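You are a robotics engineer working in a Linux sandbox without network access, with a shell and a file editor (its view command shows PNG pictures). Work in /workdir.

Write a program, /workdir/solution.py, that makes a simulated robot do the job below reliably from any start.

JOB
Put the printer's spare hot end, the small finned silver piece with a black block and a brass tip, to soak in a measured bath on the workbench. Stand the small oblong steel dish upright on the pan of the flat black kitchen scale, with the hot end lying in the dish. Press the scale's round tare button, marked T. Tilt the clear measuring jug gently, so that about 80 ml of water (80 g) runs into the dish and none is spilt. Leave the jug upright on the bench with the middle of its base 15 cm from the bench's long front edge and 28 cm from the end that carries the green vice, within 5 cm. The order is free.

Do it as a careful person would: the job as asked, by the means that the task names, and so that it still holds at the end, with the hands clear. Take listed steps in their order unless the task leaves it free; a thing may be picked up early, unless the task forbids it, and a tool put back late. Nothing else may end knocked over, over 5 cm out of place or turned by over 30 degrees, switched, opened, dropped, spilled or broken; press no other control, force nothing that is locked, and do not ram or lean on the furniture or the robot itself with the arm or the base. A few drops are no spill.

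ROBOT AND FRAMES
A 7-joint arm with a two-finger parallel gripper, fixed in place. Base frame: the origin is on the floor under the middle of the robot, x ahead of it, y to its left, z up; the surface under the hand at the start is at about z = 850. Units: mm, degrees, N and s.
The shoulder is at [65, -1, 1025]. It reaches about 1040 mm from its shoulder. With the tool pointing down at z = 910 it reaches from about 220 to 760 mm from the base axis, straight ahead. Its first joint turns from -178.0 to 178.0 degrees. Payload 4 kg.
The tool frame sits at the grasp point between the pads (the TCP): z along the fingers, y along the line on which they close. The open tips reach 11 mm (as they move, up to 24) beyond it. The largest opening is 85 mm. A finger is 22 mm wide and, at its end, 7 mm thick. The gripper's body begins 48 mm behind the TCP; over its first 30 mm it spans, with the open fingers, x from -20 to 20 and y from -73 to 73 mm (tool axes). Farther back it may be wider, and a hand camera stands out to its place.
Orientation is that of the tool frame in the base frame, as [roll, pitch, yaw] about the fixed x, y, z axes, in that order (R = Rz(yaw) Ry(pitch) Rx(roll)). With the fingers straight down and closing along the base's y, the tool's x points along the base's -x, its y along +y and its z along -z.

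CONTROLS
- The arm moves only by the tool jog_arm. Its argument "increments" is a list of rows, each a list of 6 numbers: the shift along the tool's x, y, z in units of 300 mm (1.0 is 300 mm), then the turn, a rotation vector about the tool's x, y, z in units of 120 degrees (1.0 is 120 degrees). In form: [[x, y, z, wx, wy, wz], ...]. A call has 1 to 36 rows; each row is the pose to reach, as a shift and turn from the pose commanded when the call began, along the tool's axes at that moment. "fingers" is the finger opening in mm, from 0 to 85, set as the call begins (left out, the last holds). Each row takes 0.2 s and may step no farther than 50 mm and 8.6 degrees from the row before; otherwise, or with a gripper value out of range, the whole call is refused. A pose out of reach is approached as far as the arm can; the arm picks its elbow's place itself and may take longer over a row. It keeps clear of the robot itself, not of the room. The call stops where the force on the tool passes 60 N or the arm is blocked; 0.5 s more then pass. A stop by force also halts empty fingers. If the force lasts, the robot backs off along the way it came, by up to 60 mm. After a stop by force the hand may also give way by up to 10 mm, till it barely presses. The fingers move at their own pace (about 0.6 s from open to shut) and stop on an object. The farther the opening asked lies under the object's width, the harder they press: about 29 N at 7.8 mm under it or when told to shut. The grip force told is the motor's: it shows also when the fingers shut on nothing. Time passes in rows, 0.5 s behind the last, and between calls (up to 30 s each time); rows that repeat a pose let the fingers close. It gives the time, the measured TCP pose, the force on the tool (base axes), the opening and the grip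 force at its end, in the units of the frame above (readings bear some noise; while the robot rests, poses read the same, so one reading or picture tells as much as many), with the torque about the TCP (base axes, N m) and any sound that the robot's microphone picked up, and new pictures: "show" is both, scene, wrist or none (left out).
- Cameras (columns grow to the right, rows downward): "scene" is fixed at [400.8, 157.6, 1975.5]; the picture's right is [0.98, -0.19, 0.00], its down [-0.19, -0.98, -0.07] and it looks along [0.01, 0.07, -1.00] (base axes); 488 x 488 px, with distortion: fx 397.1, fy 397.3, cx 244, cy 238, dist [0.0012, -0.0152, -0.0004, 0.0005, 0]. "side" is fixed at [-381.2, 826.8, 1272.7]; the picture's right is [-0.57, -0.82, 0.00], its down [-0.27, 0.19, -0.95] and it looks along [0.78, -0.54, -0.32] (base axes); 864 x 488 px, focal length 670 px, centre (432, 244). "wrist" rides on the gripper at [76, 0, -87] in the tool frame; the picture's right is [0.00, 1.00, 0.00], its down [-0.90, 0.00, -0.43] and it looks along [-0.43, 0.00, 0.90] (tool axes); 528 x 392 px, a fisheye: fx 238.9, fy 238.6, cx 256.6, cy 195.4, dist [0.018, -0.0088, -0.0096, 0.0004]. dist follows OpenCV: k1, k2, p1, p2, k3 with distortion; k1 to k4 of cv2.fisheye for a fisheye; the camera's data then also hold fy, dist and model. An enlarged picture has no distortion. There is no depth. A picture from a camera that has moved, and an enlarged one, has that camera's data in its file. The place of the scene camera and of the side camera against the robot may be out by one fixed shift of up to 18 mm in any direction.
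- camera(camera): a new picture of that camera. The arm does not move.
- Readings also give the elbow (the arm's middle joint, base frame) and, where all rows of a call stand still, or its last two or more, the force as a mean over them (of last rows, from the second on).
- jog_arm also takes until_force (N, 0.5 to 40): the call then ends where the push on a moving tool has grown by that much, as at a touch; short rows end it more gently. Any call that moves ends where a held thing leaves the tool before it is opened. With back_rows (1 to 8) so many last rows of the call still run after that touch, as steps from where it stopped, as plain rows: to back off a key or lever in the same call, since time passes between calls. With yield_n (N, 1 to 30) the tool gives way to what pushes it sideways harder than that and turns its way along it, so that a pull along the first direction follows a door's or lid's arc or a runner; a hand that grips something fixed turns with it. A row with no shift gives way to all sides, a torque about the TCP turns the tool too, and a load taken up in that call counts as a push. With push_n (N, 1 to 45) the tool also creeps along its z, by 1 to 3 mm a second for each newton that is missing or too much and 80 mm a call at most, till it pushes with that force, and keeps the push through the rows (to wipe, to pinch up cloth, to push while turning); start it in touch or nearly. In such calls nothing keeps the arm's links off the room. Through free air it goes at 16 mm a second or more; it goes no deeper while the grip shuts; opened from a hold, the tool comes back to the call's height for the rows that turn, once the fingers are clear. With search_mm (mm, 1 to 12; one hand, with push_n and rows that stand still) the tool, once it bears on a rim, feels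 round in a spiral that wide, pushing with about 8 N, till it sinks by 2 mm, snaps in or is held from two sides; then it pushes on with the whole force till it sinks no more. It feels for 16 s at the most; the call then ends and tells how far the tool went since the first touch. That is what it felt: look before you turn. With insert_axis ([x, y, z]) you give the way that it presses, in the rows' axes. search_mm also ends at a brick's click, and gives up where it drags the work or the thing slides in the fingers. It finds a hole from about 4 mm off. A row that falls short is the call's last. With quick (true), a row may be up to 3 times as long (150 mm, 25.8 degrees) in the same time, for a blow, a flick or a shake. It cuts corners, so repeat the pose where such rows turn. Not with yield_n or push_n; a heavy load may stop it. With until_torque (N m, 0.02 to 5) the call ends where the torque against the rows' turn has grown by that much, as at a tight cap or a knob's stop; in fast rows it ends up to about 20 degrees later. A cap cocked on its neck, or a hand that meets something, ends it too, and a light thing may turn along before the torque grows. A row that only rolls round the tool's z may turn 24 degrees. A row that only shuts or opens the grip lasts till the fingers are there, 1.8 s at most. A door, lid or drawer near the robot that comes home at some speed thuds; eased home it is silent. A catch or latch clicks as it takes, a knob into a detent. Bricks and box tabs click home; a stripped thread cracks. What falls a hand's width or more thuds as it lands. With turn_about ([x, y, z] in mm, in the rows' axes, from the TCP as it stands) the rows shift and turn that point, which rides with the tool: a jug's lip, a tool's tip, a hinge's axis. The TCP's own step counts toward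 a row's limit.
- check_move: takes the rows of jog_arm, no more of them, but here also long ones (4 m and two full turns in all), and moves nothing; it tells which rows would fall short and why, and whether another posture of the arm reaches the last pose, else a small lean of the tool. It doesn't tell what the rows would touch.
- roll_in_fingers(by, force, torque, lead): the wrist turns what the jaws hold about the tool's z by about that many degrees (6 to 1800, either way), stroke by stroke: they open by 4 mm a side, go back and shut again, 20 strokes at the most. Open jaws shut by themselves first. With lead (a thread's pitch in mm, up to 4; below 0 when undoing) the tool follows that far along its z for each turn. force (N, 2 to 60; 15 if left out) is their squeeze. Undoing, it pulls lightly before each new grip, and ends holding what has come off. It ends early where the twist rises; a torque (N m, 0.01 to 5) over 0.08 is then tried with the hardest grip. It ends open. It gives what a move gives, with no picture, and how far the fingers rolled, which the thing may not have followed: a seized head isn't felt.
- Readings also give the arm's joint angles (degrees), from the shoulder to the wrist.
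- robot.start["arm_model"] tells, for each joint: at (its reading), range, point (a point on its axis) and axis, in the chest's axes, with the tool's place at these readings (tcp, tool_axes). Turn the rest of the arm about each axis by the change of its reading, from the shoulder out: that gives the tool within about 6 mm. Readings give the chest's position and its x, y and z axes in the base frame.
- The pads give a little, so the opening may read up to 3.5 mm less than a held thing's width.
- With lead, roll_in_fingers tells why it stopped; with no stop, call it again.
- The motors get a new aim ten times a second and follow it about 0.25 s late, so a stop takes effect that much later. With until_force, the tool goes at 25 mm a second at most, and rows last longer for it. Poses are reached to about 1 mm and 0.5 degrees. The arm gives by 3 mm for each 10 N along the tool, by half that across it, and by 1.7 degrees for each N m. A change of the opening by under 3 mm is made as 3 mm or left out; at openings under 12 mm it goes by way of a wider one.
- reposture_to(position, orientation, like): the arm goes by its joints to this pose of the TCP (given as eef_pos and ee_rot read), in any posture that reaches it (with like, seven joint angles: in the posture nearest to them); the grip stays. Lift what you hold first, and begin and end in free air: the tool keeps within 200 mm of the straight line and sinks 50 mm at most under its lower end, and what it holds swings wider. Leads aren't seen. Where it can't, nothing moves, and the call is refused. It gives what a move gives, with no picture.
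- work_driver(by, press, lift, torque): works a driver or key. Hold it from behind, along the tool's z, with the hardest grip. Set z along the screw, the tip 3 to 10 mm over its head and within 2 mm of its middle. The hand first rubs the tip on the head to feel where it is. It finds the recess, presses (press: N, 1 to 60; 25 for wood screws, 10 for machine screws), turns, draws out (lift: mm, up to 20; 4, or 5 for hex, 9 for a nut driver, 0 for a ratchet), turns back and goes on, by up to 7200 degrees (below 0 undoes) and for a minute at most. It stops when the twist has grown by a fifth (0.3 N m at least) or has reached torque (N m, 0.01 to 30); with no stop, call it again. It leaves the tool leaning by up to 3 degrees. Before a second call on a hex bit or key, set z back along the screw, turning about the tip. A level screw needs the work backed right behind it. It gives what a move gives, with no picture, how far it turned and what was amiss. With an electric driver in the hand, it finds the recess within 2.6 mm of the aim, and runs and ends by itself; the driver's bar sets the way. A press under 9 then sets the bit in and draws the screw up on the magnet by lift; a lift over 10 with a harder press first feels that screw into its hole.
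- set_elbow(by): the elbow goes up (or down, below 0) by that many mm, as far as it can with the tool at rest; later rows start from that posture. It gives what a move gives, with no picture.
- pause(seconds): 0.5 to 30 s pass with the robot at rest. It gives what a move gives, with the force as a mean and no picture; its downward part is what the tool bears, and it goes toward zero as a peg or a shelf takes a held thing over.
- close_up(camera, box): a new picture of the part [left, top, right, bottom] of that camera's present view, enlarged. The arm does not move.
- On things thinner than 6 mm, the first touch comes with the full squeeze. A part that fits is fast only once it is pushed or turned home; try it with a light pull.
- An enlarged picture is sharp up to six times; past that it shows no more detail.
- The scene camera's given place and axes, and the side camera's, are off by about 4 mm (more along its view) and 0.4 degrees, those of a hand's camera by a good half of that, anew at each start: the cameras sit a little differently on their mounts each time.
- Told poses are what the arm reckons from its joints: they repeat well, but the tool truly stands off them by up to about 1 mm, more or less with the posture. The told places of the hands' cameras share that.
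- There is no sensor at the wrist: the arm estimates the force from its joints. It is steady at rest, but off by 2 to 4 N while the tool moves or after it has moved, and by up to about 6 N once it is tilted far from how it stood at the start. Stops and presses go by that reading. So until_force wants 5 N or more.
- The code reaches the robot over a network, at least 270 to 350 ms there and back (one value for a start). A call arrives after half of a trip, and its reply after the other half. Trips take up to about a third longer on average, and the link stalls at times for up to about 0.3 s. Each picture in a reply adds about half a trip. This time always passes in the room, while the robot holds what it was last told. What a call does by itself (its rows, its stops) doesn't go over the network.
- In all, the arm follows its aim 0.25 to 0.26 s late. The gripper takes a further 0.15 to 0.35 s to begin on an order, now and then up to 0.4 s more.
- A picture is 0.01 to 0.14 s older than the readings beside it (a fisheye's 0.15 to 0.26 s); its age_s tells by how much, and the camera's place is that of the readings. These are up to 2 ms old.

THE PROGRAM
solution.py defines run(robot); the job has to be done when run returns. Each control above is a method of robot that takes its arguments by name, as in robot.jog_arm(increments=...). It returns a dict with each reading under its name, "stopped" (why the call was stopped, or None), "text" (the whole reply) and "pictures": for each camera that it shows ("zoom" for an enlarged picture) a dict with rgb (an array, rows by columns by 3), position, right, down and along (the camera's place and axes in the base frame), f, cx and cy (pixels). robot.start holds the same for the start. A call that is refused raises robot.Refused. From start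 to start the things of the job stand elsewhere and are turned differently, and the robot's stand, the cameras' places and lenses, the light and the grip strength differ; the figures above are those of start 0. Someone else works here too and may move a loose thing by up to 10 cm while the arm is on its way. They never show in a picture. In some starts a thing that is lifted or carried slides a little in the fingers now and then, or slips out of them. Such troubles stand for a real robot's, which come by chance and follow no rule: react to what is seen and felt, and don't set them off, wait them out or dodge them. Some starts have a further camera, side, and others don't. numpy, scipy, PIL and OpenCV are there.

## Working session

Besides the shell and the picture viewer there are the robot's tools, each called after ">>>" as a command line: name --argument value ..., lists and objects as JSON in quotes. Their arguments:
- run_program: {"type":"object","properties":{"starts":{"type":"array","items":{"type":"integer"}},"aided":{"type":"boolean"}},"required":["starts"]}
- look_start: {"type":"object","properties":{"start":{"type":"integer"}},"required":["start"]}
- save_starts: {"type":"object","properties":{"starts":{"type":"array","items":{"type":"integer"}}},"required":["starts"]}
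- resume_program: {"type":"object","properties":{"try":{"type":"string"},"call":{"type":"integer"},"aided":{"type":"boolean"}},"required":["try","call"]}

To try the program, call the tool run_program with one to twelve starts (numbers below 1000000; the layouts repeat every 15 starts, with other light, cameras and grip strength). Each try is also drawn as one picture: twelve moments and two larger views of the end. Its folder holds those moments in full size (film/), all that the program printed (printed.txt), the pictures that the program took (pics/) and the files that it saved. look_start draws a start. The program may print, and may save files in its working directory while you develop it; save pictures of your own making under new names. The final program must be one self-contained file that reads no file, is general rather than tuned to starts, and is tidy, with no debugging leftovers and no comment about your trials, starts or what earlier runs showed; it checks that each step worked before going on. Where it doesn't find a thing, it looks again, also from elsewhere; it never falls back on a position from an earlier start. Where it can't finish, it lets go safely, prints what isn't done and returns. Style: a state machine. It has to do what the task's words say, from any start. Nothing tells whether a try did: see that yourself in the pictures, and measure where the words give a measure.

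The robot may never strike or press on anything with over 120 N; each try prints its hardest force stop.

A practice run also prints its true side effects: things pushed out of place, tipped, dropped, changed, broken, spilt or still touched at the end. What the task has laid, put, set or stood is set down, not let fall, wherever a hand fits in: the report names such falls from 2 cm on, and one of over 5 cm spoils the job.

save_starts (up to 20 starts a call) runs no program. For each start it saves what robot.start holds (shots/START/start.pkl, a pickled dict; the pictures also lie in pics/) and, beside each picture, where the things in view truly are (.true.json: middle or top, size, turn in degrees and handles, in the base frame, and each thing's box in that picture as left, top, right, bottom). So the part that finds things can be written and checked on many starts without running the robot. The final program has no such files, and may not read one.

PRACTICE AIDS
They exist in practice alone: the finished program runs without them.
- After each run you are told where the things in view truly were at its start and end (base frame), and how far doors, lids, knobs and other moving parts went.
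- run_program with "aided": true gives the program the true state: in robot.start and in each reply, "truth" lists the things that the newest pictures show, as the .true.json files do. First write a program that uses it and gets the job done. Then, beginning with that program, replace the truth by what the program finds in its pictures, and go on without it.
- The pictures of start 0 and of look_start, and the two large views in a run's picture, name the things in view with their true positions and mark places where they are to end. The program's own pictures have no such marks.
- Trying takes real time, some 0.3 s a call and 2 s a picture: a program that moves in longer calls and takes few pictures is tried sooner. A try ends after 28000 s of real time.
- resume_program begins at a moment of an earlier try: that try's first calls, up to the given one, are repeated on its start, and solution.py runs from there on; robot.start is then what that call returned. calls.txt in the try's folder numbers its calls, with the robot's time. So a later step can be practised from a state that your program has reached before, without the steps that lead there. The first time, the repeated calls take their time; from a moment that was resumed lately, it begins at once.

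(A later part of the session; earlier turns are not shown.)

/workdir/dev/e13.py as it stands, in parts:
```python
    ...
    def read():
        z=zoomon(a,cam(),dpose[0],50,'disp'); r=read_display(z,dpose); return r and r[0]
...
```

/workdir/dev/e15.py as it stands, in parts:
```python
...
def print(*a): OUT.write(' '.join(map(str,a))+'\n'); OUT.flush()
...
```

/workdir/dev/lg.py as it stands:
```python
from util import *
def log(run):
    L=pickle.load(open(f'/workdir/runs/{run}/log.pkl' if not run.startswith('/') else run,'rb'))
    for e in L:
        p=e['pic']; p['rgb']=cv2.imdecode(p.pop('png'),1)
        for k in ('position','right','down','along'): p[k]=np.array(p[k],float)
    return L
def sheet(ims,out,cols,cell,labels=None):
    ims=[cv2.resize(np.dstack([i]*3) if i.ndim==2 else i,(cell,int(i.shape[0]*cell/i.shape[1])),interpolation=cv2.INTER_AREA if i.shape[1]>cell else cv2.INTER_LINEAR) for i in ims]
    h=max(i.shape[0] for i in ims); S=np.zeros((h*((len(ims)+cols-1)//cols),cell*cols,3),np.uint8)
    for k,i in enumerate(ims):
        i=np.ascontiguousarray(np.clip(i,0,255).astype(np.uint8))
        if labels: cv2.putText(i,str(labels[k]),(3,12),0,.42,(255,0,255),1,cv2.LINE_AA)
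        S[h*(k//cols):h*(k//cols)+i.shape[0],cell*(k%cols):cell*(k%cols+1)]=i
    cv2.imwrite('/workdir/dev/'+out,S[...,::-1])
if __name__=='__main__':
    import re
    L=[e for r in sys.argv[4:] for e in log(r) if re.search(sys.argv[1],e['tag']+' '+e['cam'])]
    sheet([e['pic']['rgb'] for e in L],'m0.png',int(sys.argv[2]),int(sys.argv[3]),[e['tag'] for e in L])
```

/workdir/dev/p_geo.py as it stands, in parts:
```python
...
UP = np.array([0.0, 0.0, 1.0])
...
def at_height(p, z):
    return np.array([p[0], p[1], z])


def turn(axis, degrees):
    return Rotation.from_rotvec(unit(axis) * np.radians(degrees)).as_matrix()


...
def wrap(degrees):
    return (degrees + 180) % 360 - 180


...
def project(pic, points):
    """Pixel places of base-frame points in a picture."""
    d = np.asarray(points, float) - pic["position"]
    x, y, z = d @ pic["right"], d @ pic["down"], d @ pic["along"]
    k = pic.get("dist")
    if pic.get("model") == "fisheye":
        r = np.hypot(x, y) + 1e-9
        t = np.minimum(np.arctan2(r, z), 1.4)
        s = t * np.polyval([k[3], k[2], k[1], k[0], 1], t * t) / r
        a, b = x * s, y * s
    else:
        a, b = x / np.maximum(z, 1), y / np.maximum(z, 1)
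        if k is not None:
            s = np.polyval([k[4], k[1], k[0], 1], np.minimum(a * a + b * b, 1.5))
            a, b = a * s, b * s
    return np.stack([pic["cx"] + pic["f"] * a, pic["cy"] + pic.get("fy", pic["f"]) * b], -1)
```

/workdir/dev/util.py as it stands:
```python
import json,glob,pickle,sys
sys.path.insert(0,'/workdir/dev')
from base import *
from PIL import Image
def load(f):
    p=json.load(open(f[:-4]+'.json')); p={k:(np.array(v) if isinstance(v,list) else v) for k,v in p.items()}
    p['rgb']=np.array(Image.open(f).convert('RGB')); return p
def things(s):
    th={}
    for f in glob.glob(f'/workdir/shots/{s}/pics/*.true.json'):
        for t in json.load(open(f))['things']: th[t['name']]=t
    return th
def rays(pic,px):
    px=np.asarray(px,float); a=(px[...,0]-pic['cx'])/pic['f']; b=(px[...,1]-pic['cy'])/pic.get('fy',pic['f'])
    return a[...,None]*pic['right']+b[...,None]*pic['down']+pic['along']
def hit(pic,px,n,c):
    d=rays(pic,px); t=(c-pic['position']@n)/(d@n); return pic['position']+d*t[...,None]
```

View /workdir/dev/m0.png

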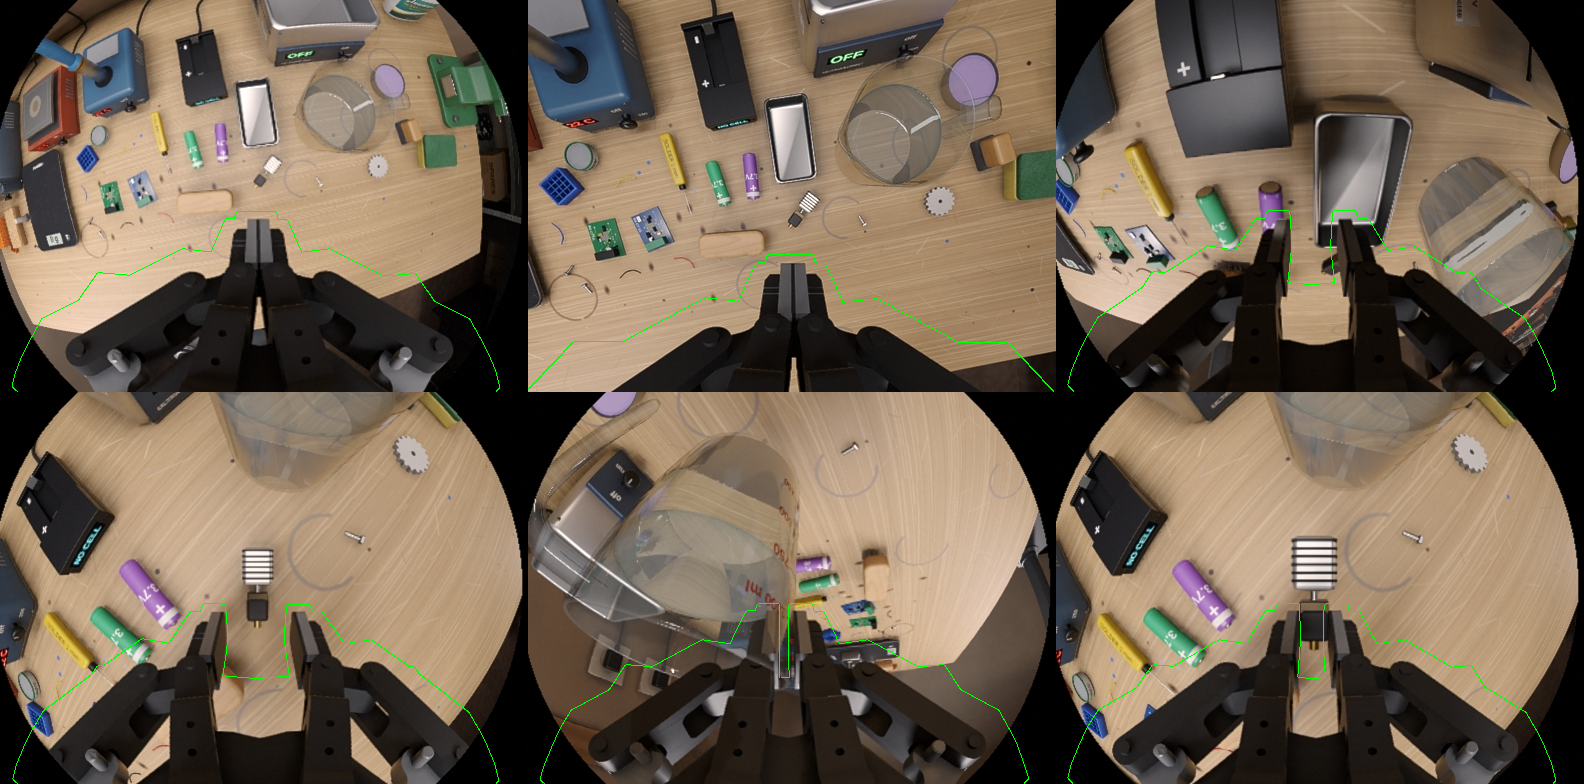

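```bash
cd /workdir/dev; cat > p_see.py <<'E'


# ---------------------------------------------------------------- pictures

def ramp(x, zero, one):
    return np.clip((x - zero) / (one - zero), 0, 1)


def tint_of(rgb):
    """Red and blue against green, which does not change with the exposure."""
    rgb = cv2.GaussianBlur(rgb.astype(np.float32), (0, 0), 0.8) + 8
    return np.log(rgb[..., ::2] / rgb[..., 1:2])


def wood_tint(rgb):
    """The commonest warm tint among a picture's brighter pixels."""
    tint = tint_of(rgb)[rgb[..., 1] > np.percentile(rgb[..., 1], 45)]
    counts, reds, blues = np.histogram2d(*tint.T, bins=60, range=[[-0.3, 0.9], [-1.0, 0.2]])
    counts *= ramp(reds[:-1, None] - blues[None, :-1], -0.1, 0.3)
    i, j = np.unravel_index(ndimage.gaussian_filter(counts, 2).argmax(), counts.shape)
    return np.median(tint[np.hypot(*(tint - [reds[i] + 0.01, blues[j] + 0.01]).T) < 0.07], axis=0)


def hand_mask(pic, p, R, gap):
    """1 where a wrist picture shows the room, 0 where it shows the hand or nothing."""
    mask = np.ones(pic["rgb"].shape[:2], np.uint8)
    if pic.get("model") == "fisheye":
        rows, cols = np.indices(mask.shape)
        mask[np.hypot(cols - pic["cx"], rows - pic["cy"]) > 1.06 * pic["f"]] = 0
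    g = gap / 2
    parts = [[(12, g, 23), (12, g + 10, 23), (12, g, -15), (12, g + 10, -15)],
             [(14, g + 3, 8), (14, g + 15, 8), (14, g + 2, -45), (14, g + 19, -45)],
             [(18, g + 3, -30), (18, g + 28, -24), (18, 68, -68), (18, 68, -95), (18, 0, -95)],
             [(30, 0, -56), (30, 45, -56), (30, 45, -85), (30, 0, -85)]]
    share = np.linspace(0, 1, 5)[:, None, None, None]
    for part in parts:
        for side in (1, -1):
            corners = np.array([(x * s, y * side, z) for x, y, z in part for s in (1, -1)])
            points = (corners[:, None] * share + corners * (1 - share)).reshape(-1, 3)
            pixels = np.clip(project(pic, p + points @ R.T), -3000, 3000)
            cv2.fillConvexPoly(mask, cv2.convexHull(pixels.astype(np.int32)), 0)
    return mask


def plane_pixels(pic, pose, half_x, half_y, scale):
    origin, axes = pose
    xs = (np.arange(int(2 * half_x * scale)) + 0.5) / scale - half_x
    ys = half_y - (np.arange(int(2 * half_y * scale)) + 0.5) / scale
    return project(pic, origin + xs[None, :, None] * axes[:, 0] + ys[:, None, None] * axes[:, 1]).astype(np.float32)


class View:
    """A picture, and for each pixel how much it looks like wood, steel, ink and so on."""

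    def __init__(self, pic, tint, seen=None):
        self.pic = pic
        rgb = pic["rgb"].astype(np.float32)
        self.seen = np.ones(rgb.shape[:2], np.float32) if seen is None else seen.astype(np.float32)
        shade = rgb.mean(axis=2)
        light = shade / np.percentile(shade[self.seen > 0], 80)
        colour = tint_of(rgb) - np.float32(tint) + np.float32([0.11, -0.2])     # zero is grey
        warmth, stray = colour @ np.float32([0.48, -0.88]), colour @ np.float32([0.88, 0.48])
        plain = ramp(np.abs(stray), 0.12, 0.06)
        self.layers = {
            "shade": np.log(light + 0.15),
            "wood": plain * ramp(warmth, 0.12, 0.19) * ramp(warmth, 0.6, 0.45) * ramp(light, 0.35, 0.5),
            "grey": plain * ramp(warmth, 0.2, 0.12) * ramp(warmth, -0.2, -0.1),
            "dark": ramp(light, 0.55, 0.35),
            "light": ramp(light, 0.4, 0.8),
            "red": ramp(stray, 0.06, 0.3),
            "green": ramp(-stray, 0.2, 0.3),
        }

    def layer_on_plane(self, name, pixels):
        return cv2.remap(self.seen if name == "seen" else self.layers[name], pixels, None, cv2.INTER_LINEAR)

    def maps(self, centre, half, step, names, contrast):
        """Layers laid onto a level square, 'step' mm to the cell; edges as twice their angle."""
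        pic = self.pic
        fine = int(np.ceil(step * np.clip(pic["f"] / (pic["position"][2] - centre[2]), 0.7, 2.5)))
        size = 2 * half + 1
        xs = ((np.arange(size * fine) + 0.5) / fine - size / 2) * step
        grid = centre + xs[:, None, None] * np.eye(3)[0] + xs[None, :, None] * np.eye(3)[1]
        pixels = project(pic, grid).astype(np.float32)
        seen = cv2.erode(self.layer_on_plane("seen", pixels), np.ones((5, 5)))
        out = {name: self.layer_on_plane(name, pixels) for name in names if name != "edge"}
        if "edge" in names:
            gx, gy = np.gradient(cv2.GaussianBlur(self.layer_on_plane("shade", pixels), (0, 0), 0.7))
            power = gx * gx + gy * gy + contrast ** 2
            out["cos"], out["sin"] = (gx * gx - gy * gy) / power, 2 * gx * gy / power
        out["seen"] = 1.0
        return {name: cv2.resize(cv2.GaussianBlur(layer * seen, (0, 0), 0.5 * fine + 0.5), (size, size),
                                 interpolation=cv2.INTER_AREA) for name, layer in out.items()}


# ------------------------------------------------------------------ shapes
# A shape is a list of marks: (layer, weight, height, points). Points are x, y and, on an
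# edge, the direction across it.

def outline(points):
    points = np.asarray(points, float)
    along = np.roll(points, -1, axis=0) - np.roll(points, 1, axis=0)
    return np.column_stack([points, np.arctan2(-along[:, 0], along[:, 1])])


def oblong(length, width, radius, count=48):
    """The outline of a rectangle with round corners."""
    angles = np.radians(np.arange(0.5, 360))
    rays = np.column_stack([np.cos(angles), np.sin(angles)])
    dense = np.sign(rays) * [length / 2 - radius, width / 2 - radius] + radius * rays
    dense = np.vstack([dense, dense[:1]])
    way = np.r_[0, np.cumsum(np.linalg.norm(np.diff(dense, axis=0), axis=1))]
    at = np.linspace(0, way[-1], 8 * count, endpoint=False)
    return outline(np.column_stack([np.interp(at, way, dense[:, k]) for k in (0, 1)]))[::8]


def circle(radius, count=36):
    return oblong(2 * radius, 2 * radius, radius, count)


def patch(xs, ys, across=0):
    return np.array([(x, y, np.radians(across)) for x in xs for y in ys], float)


def rim_radius(angle):
    """The jug's rim, at an angle from the handle."""
    return 59 + 14 * np.exp(-(wrap(angle - 180) / 22) ** 2)


def jug_rim():
    angles = np.arange(0.0, 360, 5)
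    return outline(rim_radius(angles)[:, None] * np.column_stack([np.cos(np.radians(angles)), np.sin(np.radians(angles))]))


DISH_FLOOR = patch(range(-45, 46, 15), (-18, 0, 18))
PAN = patch(range(-66, 67, 33), range(-60, 91, 30))
FINS = patch(range(-28, -4, 3), (-7, 0, 7))
BLOCK = patch((8, 14, 20), (-4, 0, 4))
SHAPES = {
    "scale": [("edge", 0.8, 17, oblong(168, 218, 20)), ("dark", 0.4, 17, PAN), ("grey", 0.3, 17, PAN),
              ("light", 0.3, 17, patch(range(-26, 27, 13), (-94, -78))),
              ("dark", -0.3, 17, oblong(195, 245, 30, 24))],
    "dish": [("edge", 1.0, 28, oblong(113, 58, 8)), ("grey", 0.4, 28, DISH_FLOOR),
             ("light", 0.2, 28, DISH_FLOOR), ("light", 0.2, 28, oblong(113, 58, 8, 24)),
             ("dark", 0.1, 28, oblong(104, 50, 6, 24))],
    "hot end": [("edge", 0.8, 21, FINS), ("grey", 0.3, 21, FINS), ("dark", 0.4, 16, BLOCK),
                ("edge", 0.15, 21, patch(range(-28, -4, 6), (-11, 11), 90)),
                ("edge", 0.15, 16, patch((8, 14, 20), (-8, 8), 90)),
                ("dark", -0.3, 16, patch((6, 14, 22, 30), (-19, 19)))],
    "water": [("edge", 1.0, 75, circle(54)), ("grey", 0.5, 75, np.vstack([circle(45, 14), circle(25, 7)])),
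              ("dark", -0.6, 75, np.vstack([circle(45, 14), circle(25, 7)])),
              ("wood", 0.3, 75, circle(85, 20))],
    "jug": [("edge", 1.0, 144, jug_rim()), ("edge", 0.15, 135, patch(range(66, 91, 4), (-11, 11), 90))],
}
CONTRAST = {"scale": 0.04, "dish": 0.05, "hot end": 0.06, "water": 0.02, "jug": 0.008}


def match(view, name, centre, reach, step, yaws, count=1):
    """The best places for a shape standing within 'reach' of 'centre': (score, share seen, place, yaw)."""
    marks, n = SHAPES[name], int(reach / step)
    margin = int(max(np.hypot(*points[:, :2].T).max() for *_, points in marks) / step) + 2
    maps = {z: view.maps(centre + z * UP, n + margin, step, {m[0] for m in marks if m[2] == z}, CONTRAST[name])
            for z in {m[2] for m in marks}}
    scores = np.zeros((len(yaws), 2 * n + 1, 2 * n + 1), np.float32)
    for score, yaw in zip(scores, yaws):
        for layer, weight, z, points in marks:
            cells = margin + np.round(points[:, :2] @ turn(UP, yaw)[:2, :2].T / step).astype(int)
            for (i, j), angle in zip(cells, 2 * (points[:, 2] + np.radians(yaw))):
                parts = {"cos": np.cos(angle), "sin": np.sin(angle)} if layer == "edge" else {layer: 1}
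                for part, share in parts.items():
                    score += float(weight * share / len(points)) * maps[z][part][i:i + 2 * n + 1, j:j + 2 * n + 1]
    best, found = scores.max(axis=0), []
    for _ in range(count):
        i, j = np.unravel_index(best.argmax(), best.shape)
        yaw = yaws[scores[:, i, j].argmax()]
        *_, z, points = marks[0]
        cells = margin + [i, j] + np.round(points[:, :2] @ turn(UP, yaw)[:2, :2].T / step).astype(int)
        found.append((float(best[i, j]), maps[z]["seen"][tuple(cells.T)].mean(),
                      centre + step * np.array([i - n, j - n, 0]), yaw))
        rows, cols = np.indices(best.shape)
        best[np.hypot(rows - i, cols - j) * step < 45] = -1
    return found
E
sed -i 's/cells = margin + \[i, j\] + np.round/cells = np.add(margin, [i, j]) + np.round/' p_see.py
cat > t_coarse.py <<'E'
from lg import log,load,sheet
import sys,time,glob,os,pickle
exec(open('p_geo.py').read()); exec(open('p_see.py').read())
np.set_printoptions(precision=2,suppress=True)
TN={'scale':'kitchen scale','dish':'steel dish','hot end':'spare hot end','water':'measuring jug','jug':'measuring jug'}
def true_pose(name,t):
    c=np.array(t['centre'],float)
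    if name in('water','jug'): c=c-13.5*turn(UP,t['yaw'])[:,0]
    return at_height(c,t['foot_top_z'][0]),t['yaw']
def view_of(e,tint): return View(e['pic'],tint,hand_mask(e['pic'],e['p'],e['R'],e['gap']) if e['cam'] in('wrist','zoom') else None)
def tint_run(L): return wood_tint([e for e in L if e['tag'].startswith('look')][0]['pic']['rgb'])
COARSE={'scale':(5,np.arange(0,360,6)),'dish':(3,np.arange(0,180,6)),'hot end':(2,np.arange(0,360,12)),'water':(4,[0])}
if __name__=='__main__':
  for r in ['014_start3','016_start5']+[f'018_start{s}' for s in (0,1,2,4,7,8,12,14)]:
    L=log(r); tint=tint_run(L); T={}
    E=[e for e in L if e['tag'].startswith('lookz')]
    for e in E: T.update(e['truth'])
    for name in sys.argv[1:]:
        t0=time.time(); P,yaw=true_pose(name,T[TN[name]]); good=[];bad=[]
        for e in E:
            v=view_of(e,tint); c=at_height(e['pic']['position'],850)
            for s,seen,p,y in match(v,name,c,330,*COARSE[name],count=3):
                d=np.linalg.norm(p-P)
                (good if d<25 else bad).append((round(s,2),round(d),round(wrap(y-yaw)),np.round(p[:2]).tolist()))
        print(r,name,'good',[g[:3] for g in sorted(good)[::-1]],'bad',[(b[0],b[3]) for b in sorted(bad)[::-1][:2]],'%.1fs'%(time.time()-t0))
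E
python t_coarse.py scale dish 'hot end' water | sort -k2,2 -s
```

```text
014_start3 dish good [(1.3, 4, -3), (1.03, 3, 3)] bad [(0.9, [227.0, 589.0]), (0.86, [224.0, 589.0])] 0.9s
016_start5 dish good [] bad [(0.85, [130.0, 832.0]), (0.84, [115.0, 622.0])] 0.5s
018_start0 dish good [(1.27, 4, -179)] bad [(1.13, [848.0, 372.0]), (1.08, [192.0, 559.0])] 1.0s
018_start1 dish good [(1.28, 2, -179)] bad [(1.16, [794.0, 416.0]), (1.04, [839.0, 413.0])] 0.9s
018_start2 dish good [(1.21, 6, -179)] bad [(0.92, [503.0, 716.0]), (0.9, [221.0, 596.0])] 0.7s
018_start4 dish good [(1.21, 3, -2), (1.2, 3, -2)] bad [(0.92, [504.0, 706.0]), (0.9, [222.0, 589.0])] 0.9s
018_start7 dish good [(0.98, 3, 0)] bad [(1.17, [794.0, 420.0]), (1.03, [154.0, 588.0])] 0.7s
018_start8 dish good [(1.2, 3, 176), (1.15, 1, -178)] bad [(1.0, [222.0, 520.0]), (0.99, [465.0, 670.0])] 0.7s
018_start12 dish good [(0.73, 24, 170)] bad [(1.16, [793.0, 414.0]), (1.03, [820.0, 348.0])] 0.7s
018_start14 dish good [(1.29, 2, -179)] bad [(1.14, [845.0, 369.0]), (1.11, [192.0, 554.0])] 1.1s
014_start3 hot end good [] bad [(0.81, [704.0, 526.0]), (0.81, [444.0, 212.0])] 1.3s
016_start5 hot end good [(0.66, 8, 0)] bad [(0.75, [213.0, 842.0]), (0.75, [93.0, 638.0])] 0.6s
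018_start0 hot end good [(0.85, 1, 4), (0.84, 2, 4), (0.75, 17, 4)] bad [(0.84, [664.0, 486.0]), (0.84, [698.0, 450.0])] 1.2s
018_start1 hot end good [(1.03, 2, -8), (0.72, 4, 4)] bad [(0.85, [624.0, 517.0]), (0.83, [656.0, 481.0])] 1.1s
018_start2 hot end good [] bad [(0.86, [897.0, 250.0]), (0.85, [733.0, 489.0])] 1.1s
018_start4 hot end good [(0.92, 6, -3), (0.9, 5, -3)] bad [(0.87, [525.0, 167.0]), (0.83, [727.0, 480.0])] 1.2s
018_start7 hot end good [(0.92, 3, -3), (0.87, 1, 9), (0.86, 10, -15)] bad [(0.84, [622.0, 520.0]), (0.83, [654.0, 484.0])] 1.1s
018_start8 hot end good [] bad [(0.84, [692.0, 447.0]), (0.84, [724.0, 411.0])] 1.0s
018_start12 hot end good [(0.79, 4, 4), (0.76, 10, -20)] bad [(0.83, [623.0, 514.0]), (0.83, [653.0, 478.0])] 1.0s
018_start14 hot end good [(0.88, 2, 5), (0.83, 2, 5)] bad [(0.84, [662.0, 484.0]), (0.83, [694.0, 448.0])] 1.5s
014_start3 scale good [(1.24, 5, -3)] bad [(1.03, [231.0, 638.0]), (0.96, [296.0, 703.0])] 0.9s
016_start5 scale good [(1.21, 3, 3)] bad [(1.01, [165.0, 631.0]), (0.92, [225.0, 701.0])] 0.6s
018_start0 scale good [(1.18, 7, 3)] bad [(0.96, [261.0, 671.0]), (0.89, [201.0, 601.0])] 0.8s
018_start1 scale good [(1.18, 2, 3)] bad [(0.93, [227.0, 696.0]), (0.93, [162.0, 631.0])] 0.9s
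018_start2 scale good [(1.24, 3, 3)] bad [(0.98, [328.0, 667.0]), (0.95, [263.0, 602.0])] 0.7s
018_start4 scale good [(1.22, 4, -3), (0.66, 10, -3)] bad [(0.95, [326.0, 661.0]), (0.9, [261.0, 596.0])] 1.0s
018_start7 scale good [(1.18, 1, 3)] bad [(0.94, [157.0, 635.0]), (0.94, [222.0, 700.0])] 0.8s
018_start8 scale good [(1.17, 3, 3), (0.8, 5, -3)] bad [(0.95, [301.0, 636.0]), (0.87, [311.0, 591.0])] 0.8s
018_start12 scale good [(1.18, 4, 3)] bad [(0.94, [161.0, 631.0]), (0.93, [226.0, 696.0])] 0.7s
018_start14 scale good [(1.18, 3, 3)] bad [(0.98, [261.0, 664.0]), (0.9, [196.0, 599.0])] 1.0s
014_start3 water good [] bad [(0.86, [730.0, 260.0]), (0.84, [459.0, 751.0])] 0.5s
016_start5 water good [] bad [(0.72, [647.0, 261.0]), (0.48, [603.0, 273.0])] 0.3s
018_start0 water good [(0.8, 15, 45), (0.58, 18, 45)] bad [(0.95, [426.0, 718.0]), (0.94, [826.0, 346.0])] 0.5s
018_start1 water good [(0.91, 10, 45), (0.52, 3, 45)] bad [(0.96, [391.0, 738.0]), (0.96, [774.0, 389.0])] 0.4s
018_start2 water good [(0.88, 7, 45), (0.66, 4, 45)] bad [(0.86, [488.0, 715.0]), (0.64, [683.0, 287.0])] 0.4s
018_start4 water good [(0.72, 3, 45), (0.59, 9, 45)] bad [(0.81, [486.0, 706.0]), (0.67, [557.0, 85.0])] 0.4s
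018_start7 water good [(1.06, 3, 45), (0.66, 10, 45)] bad [(0.97, [774.0, 390.0]), (0.96, [387.0, 741.0])] 0.5s
018_start8 water good [(0.83, 15, 45), (0.81, 9, 45)] bad [(0.93, [454.0, 670.0]), (0.78, [846.0, 311.0])] 0.4s
018_start12 water good [(0.86, 1, 45), (0.61, 4, 45)] bad [(0.96, [773.0, 386.0]), (0.95, [390.0, 734.0])] 0.4s
018_start14 water good [(0.88, 3, 45), (0.72, 13, 45)] bad [(0.96, [426.0, 712.0]), (0.94, [822.0, 342.0])] 0.5s
```

```bash
cd /workdir/dev; cat > t_lay.py <<'E'
from t_coarse import *
ims=[]
for r,tag in (('018_start8','lookz1'),('018_start12','lookz1'),('016_start5','lookz1')):
    L=log(r); tint=tint_run(L); e=[e for e in L if e['tag']==tag][0]; v=view_of(e,tint); l=v.layers
    ims+=[e['pic']['rgb'],255*np.dstack([l['wood'],l['grey'],l['light']*0])*v.seen[...,None]]
    m=v.maps(at_height(e['pic']['position'],875),200,1.5,{'edge'},0.04); ims.append(np.clip(128+np.dstack([m['cos'],m['sin'],-m['cos']])*200,0,255))
sheet(ims,'m0.png',3,500)
E
python t_lay.py
```

```text
(no output)
```

View /workdir/dev/m0.png

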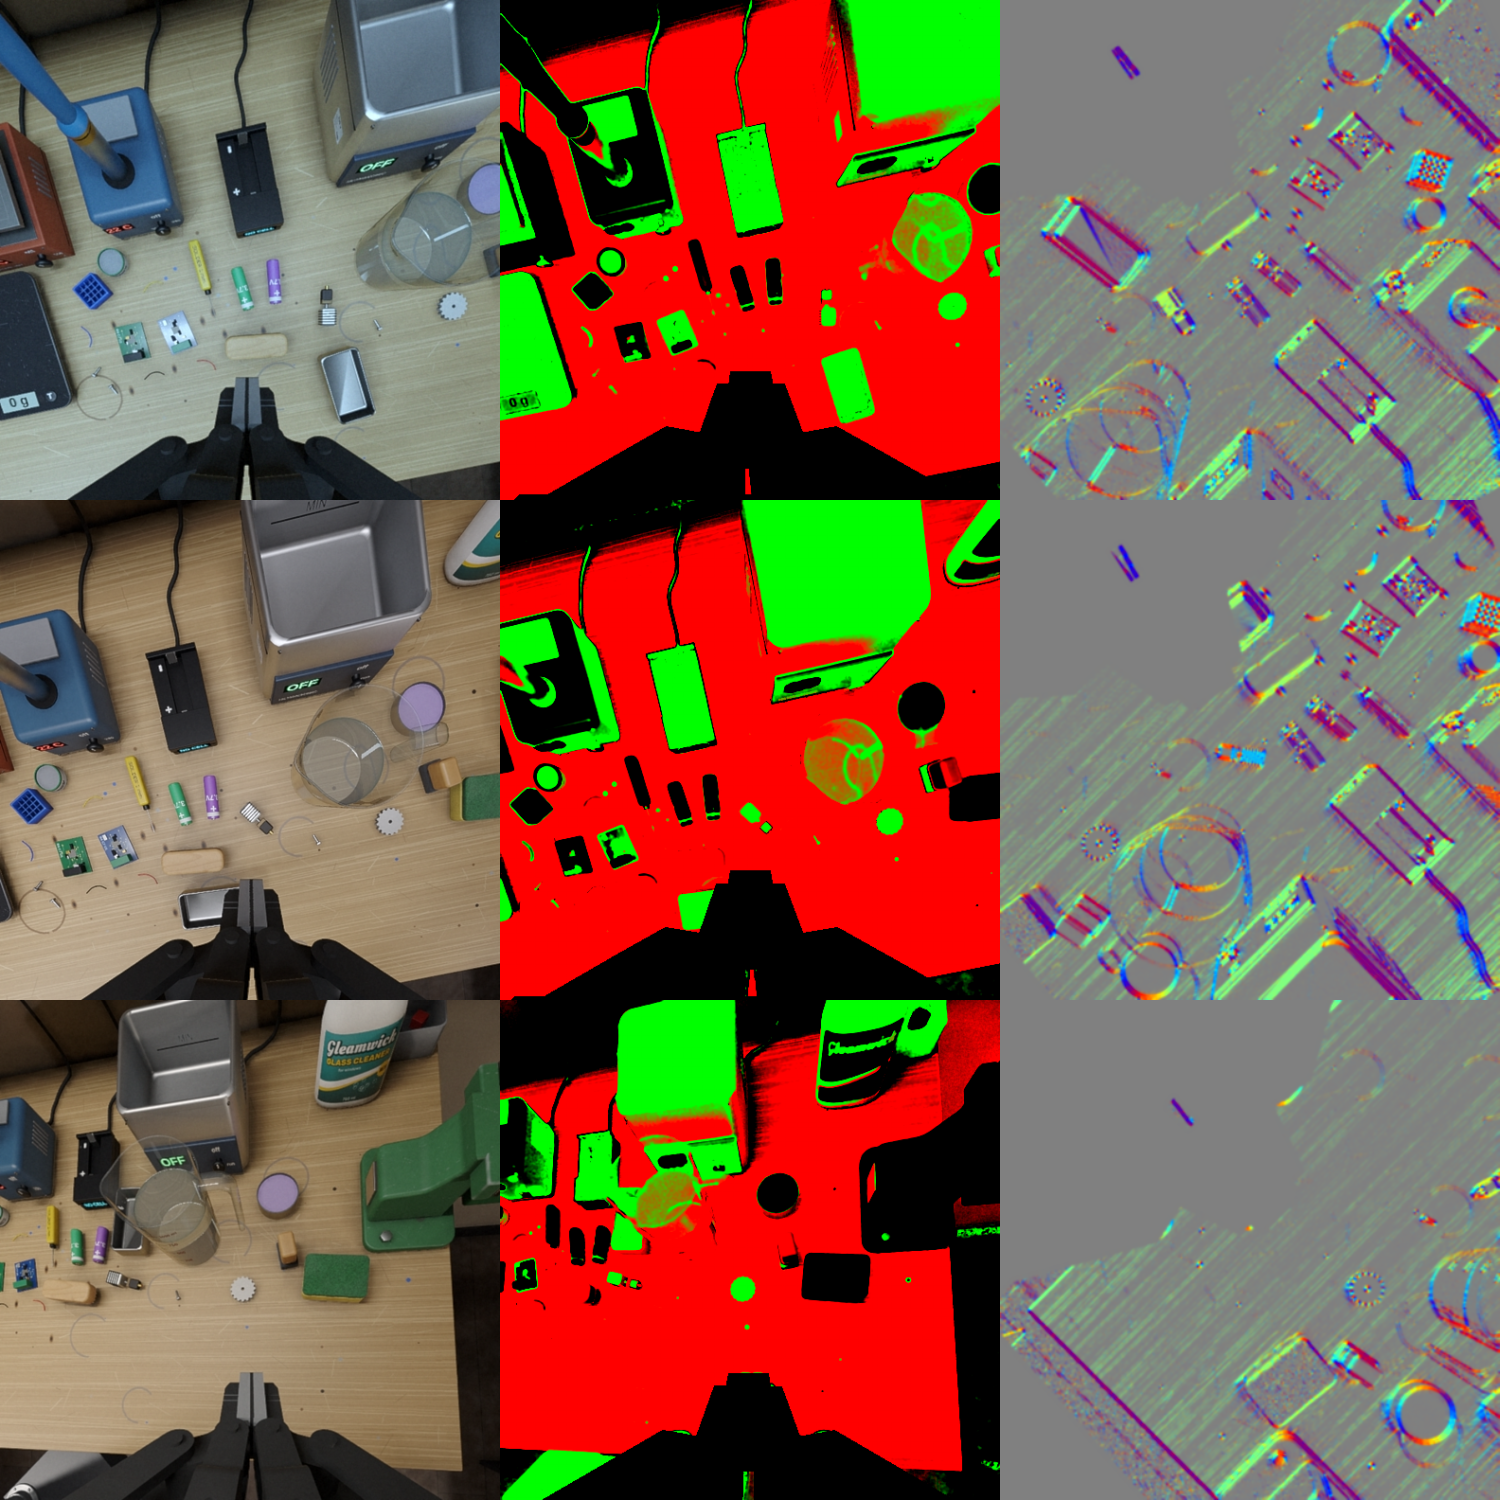

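```bash
cd /workdir/dev; python - <<'E'
s=open('p_see.py').read()
a=s.index('DISH_FLOOR = patch'); 
s=s[:a]+'''def sides(weight, z, points):
    """An oblong's outline as four marks, so that each side has to be there."""
    side = np.round(points[:, 2] / (np.pi / 2)) % 4
    return [("edge", weight / 4, z, points[side == k]) for k in range(4)]


DISH_FLOOR = patch(range(-45, 46, 15), (-20, 0, 20))
DISH = sides(3, 28, oblong(113, 58, 8)) + [("grey", 2, 28, DISH_FLOOR), ("light", 0.4, 28, DISH_FLOOR)]
PAN = patch(range(-70, 71, 35), range(-60, 91, 30))
FINS = patch(range(-28, -4, 3), (-7, 0, 7))
BLOCK = patch((8, 14, 20), (-4, 0, 4))
WATER = np.vstack([circle(46, 14), circle(25, 7)])
SHAPES = {
    "scale": sides(2, 17, oblong(168, 218, 20)) + [
        ("dark", 0.5, 17, PAN), ("grey", 1, 17, PAN), ("light", 0.3, 17, patch(range(-26, 27, 13), (-94, -78))),
        ("not grey", 1, 17, oblong(195, 245, 30, 24))],
    "dish": DISH + [("not grey", 1.5, 14, oblong(140, 85, 20, 24))],
    "hot end": [("edge", 1.5, 21, FINS), ("grey", 1, 21, FINS), ("light", 0.3, 21, FINS),
                ("dark", 1, 16, BLOCK), ("grey", 1, 16, BLOCK),
                ("not grey", 2, 11, oblong(78, 42, 12, 20) - [3, 0, 0])],
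    "water": [("edge", 1, 75, circle(54)), ("murky", 2, 75, WATER), ("not grey", 1, 75, circle(70, 24))],
    "jug": [("edge", 1, 144, jug_rim())],
}
CONTRAST = {"scale": 0.04, "dish": 0.05, "hot end": 0.06, "water": 0.015, "jug": 0.008}


def match(view, name, centre, reach, step, yaws, count=1):
    """The best places for a shape standing within 'reach' of 'centre': (score, share seen, place, yaw)."""
    marks, n = SHAPES[name], int(reach / step)
    margin = int(max(np.hypot(*points[:, :2].T).max() for *_, points in marks) / step) + 2
    maps = {z: view.maps(centre + z * UP, n + margin, step, {m[0] for m in marks if m[2] == z}, CONTRAST[name])
            for z in {m[2] for m in marks}}

    def cells(points, yaw):
        return margin + np.round(points[:, :2] @ turn(UP, yaw)[:2, :2].T / step).astype(int)

    scores = np.zeros((len(yaws), 2 * n + 1, 2 * n + 1), np.float32)
    for score, yaw in zip(scores, yaws):
        for layer, weight, z, points in marks:
            total = np.zeros_like(score)
            for (i, j), angle in zip(cells(points, yaw), 2 * (points[:, 2] + np.radians(yaw))):
                parts = {"cos": np.cos(angle), "sin": np.sin(angle)} if layer == "edge" else {layer: 1}
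                for part, share in parts.items():
                    total += float(share) * maps[z][part][i:i + 2 * n + 1, j:j + 2 * n + 1]
            score += weight * np.log(np.maximum(total / len(points), 0) + 0.05)
    best, found = np.exp(scores.max(axis=0) / sum(m[1] for m in marks)), []
    for _ in range(count):
        i, j = np.unravel_index(best.argmax(), best.shape)
        yaw = yaws[scores[:, i, j].argmax()]
        seen = np.mean([maps[z]["seen"][tuple((cells(points, yaw) + [i, j]).T)].mean() for *_, z, points in marks])
        found.append((float(best[i, j]), seen, centre + step * np.array([i - n, j - n, 0]), yaw))
        rows, cols = np.indices(best.shape)
        best[np.hypot(rows - i, cols - j) * step < 45] = 0
    return found
'''
s=s.replace('''        self.layers = {
''','''        grey = plain * ramp(warmth, 0.2, 0.12) * ramp(warmth, -0.2, -0.1)
        self.layers = {
''').replace('''            "grey": plain * ramp(warmth, 0.2, 0.12) * ramp(warmth, -0.2, -0.1),
''','''            "grey": grey,
            "not grey": 1 - grey,
            "murky": plain * ramp(warmth, 0.23, 0.18) * ramp(warmth, 0.02, 0.08) * ramp(light, 0.35, 0.5),
''')
open('p_see.py','w').write(s)
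E
python t_coarse.py scale dish 'hot end' water | sort -k2,2 -s
```

```text
014_start3 dish good [(0.77, 4, -3), (0.56, 7, -3)] bad [(0.48, [230.0, 592.0]), (0.47, [191.0, 631.0])] 1.2s
016_start5 dish good [] bad [(0.46, [127.0, 631.0]), (0.45, [154.0, 586.0])] 0.6s
018_start0 dish good [(0.79, 4, -179)] bad [(0.58, [192.0, 559.0]), (0.56, [848.0, 372.0])] 0.9s
018_start1 dish good [(0.8, 2, -179)] bad [(0.57, [794.0, 416.0]), (0.55, [157.0, 586.0])] 1.0s
018_start2 dish good [(0.77, 6, -179)] bad [(0.51, [666.0, 622.0]), (0.45, [221.0, 596.0])] 1.0s
018_start4 dish good [(0.77, 3, -2), (0.76, 3, -2)] bad [(0.5, [661.0, 612.0]), (0.44, [513.0, 754.0])] 1.0s
018_start7 dish good [(0.51, 3, 0)] bad [(0.57, [794.0, 420.0]), (0.56, [154.0, 588.0])] 0.9s
018_start8 dish good [(0.76, 3, -178), (0.73, 1, -178)] bad [(0.49, [620.0, 574.0]), (0.46, [186.0, 556.0])] 0.8s
018_start12 dish good [(0.44, 2, -178)] bad [(0.57, [793.0, 411.0]), (0.55, [156.0, 586.0])] 0.7s
018_start14 dish good [(0.8, 2, -179)] bad [(0.6, [192.0, 554.0]), (0.57, [845.0, 369.0])] 0.7s
014_start3 hot end good [] bad [(0.72, [856.0, 274.0]), (0.65, [246.0, 562.0])] 1.8s
016_start5 hot end good [(0.54, 8, 0)] bad [(0.64, [797.0, 291.0]), (0.61, [173.0, 560.0])] 1.0s
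018_start0 hot end good [(0.71, 1, 4), (0.68, 3, 4)] bad [(0.68, [666.0, 486.0]), (0.67, [700.0, 452.0])] 1.3s
018_start1 hot end good [(0.75, 2, -8), (0.67, 3, 4), (0.65, 5, 16)] bad [(0.68, [624.0, 519.0]), (0.67, [518.0, 541.0])] 1.4s
018_start2 hot end good [(0.63, 3, 11)] bad [(0.71, [811.0, 321.0]), (0.7, [899.0, 246.0])] 1.4s
018_start4 hot end good [(0.73, 4, -3), (0.71, 6, -3)] bad [(0.7, [883.0, 245.0]), (0.7, [807.0, 316.0])] 1.4s
018_start7 hot end good [(0.75, 3, -3), (0.71, 10, -3), (0.71, 1, 9)] bad [(0.68, [624.0, 524.0]), (0.65, [658.0, 492.0])] 1.2s
018_start8 hot end good [(0.67, 3, 1), (0.64, 2, -11)] bad [(0.69, [694.0, 447.0]), (0.69, [850.0, 199.0])] 1.0s
018_start12 hot end good [(0.64, 6, 4), (0.63, 9, -8)] bad [(0.67, [623.0, 516.0]), (0.66, [517.0, 540.0])] 1.1s
018_start14 hot end good [(0.72, 2, -7), (0.7, 1, 17)] bad [(0.68, [662.0, 486.0]), (0.68, [787.0, 258.0])] 1.1s
014_start3 scale good [(0.73, 10, -3)] bad [(0.47, [301.0, 708.0]), (0.46, [236.0, 638.0])] 1.1s
016_start5 scale good [(0.72, 3, 3)] bad [(0.45, [230.0, 696.0]), (0.44, [140.0, 676.0])] 0.7s
018_start0 scale good [(0.7, 7, -3)] bad [(0.52, [271.0, 676.0]), (0.44, [491.0, 706.0])] 0.8s
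018_start1 scale good [(0.69, 2, 3)] bad [(0.51, [232.0, 706.0]), (0.49, [848.0, 348.0])] 0.9s
018_start2 scale good [(0.72, 8, 3)] bad [(0.48, [333.0, 667.0]), (0.43, [268.0, 602.0])] 0.9s
018_start4 scale good [(0.71, 4, -3)] bad [(0.51, [331.0, 656.0]), (0.42, [261.0, 591.0])] 0.9s
018_start7 scale good [(0.7, 1, -3)] bad [(0.51, [232.0, 710.0]), (0.49, [848.0, 349.0])] 0.8s
018_start8 scale good [(0.7, 4, 3), (0.41, 5, -3)] bad [(0.52, [301.0, 636.0]), (0.43, [306.0, 591.0])] 0.6s
018_start12 scale good [(0.7, 4, -3)] bad [(0.5, [231.0, 701.0]), (0.48, [812.0, 374.0])] 0.7s
018_start14 scale good [(0.7, 3, 3)] bad [(0.54, [261.0, 664.0]), (0.45, [486.0, 699.0])] 0.6s
014_start3 water good [(0.53, 9, 45), (0.45, 15, 45)] bad [(0.79, [730.0, 260.0]), (0.56, [672.0, 238.0])] 0.4s
016_start5 water good [] bad [(0.72, [651.0, 261.0]), (0.47, [603.0, 269.0])] 0.2s
018_start0 water good [(0.81, 18, 45), (0.61, 18, 45)] bad [(0.54, [426.0, 718.0]), (0.46, [650.0, 210.0])] 0.3s
018_start1 water good [(0.84, 10, 45), (0.49, 15, 45)] bad [(0.44, [614.0, 261.0]), (0.41, [622.0, 205.0])] 0.4s
018_start2 water good [(0.78, 7, 45), (0.63, 4, 45)] bad [(0.48, [713.0, 176.0]), (0.46, [-4.0, 547.0])] 0.4s
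018_start4 water good [(0.72, 3, 45), (0.6, 5, 45)] bad [(0.47, [474.0, 694.0]), (0.41, [781.0, 166.0])] 0.3s
018_start7 water good [(0.84, 3, 45), (0.6, 10, 45)] bad [(0.53, [-65.0, 545.0]), (0.49, [-33.0, 513.0])] 0.3s
018_start8 water good [(0.76, 15, 45), (0.76, 9, 45)] bad [(0.48, [542.0, 69.0]), (0.47, [506.0, 97.0])] 0.3s
018_start12 water good [(0.81, 1, 45), (0.55, 4, 45)] bad [(0.54, [386.0, 734.0]), (0.45, [414.0, 770.0])] 0.2s
018_start14 water good [(0.78, 7, 45), (0.65, 12, 45)] bad [(0.48, [-50.0, 532.0]), (0.44, [-90.0, 568.0])] 0.3s
```

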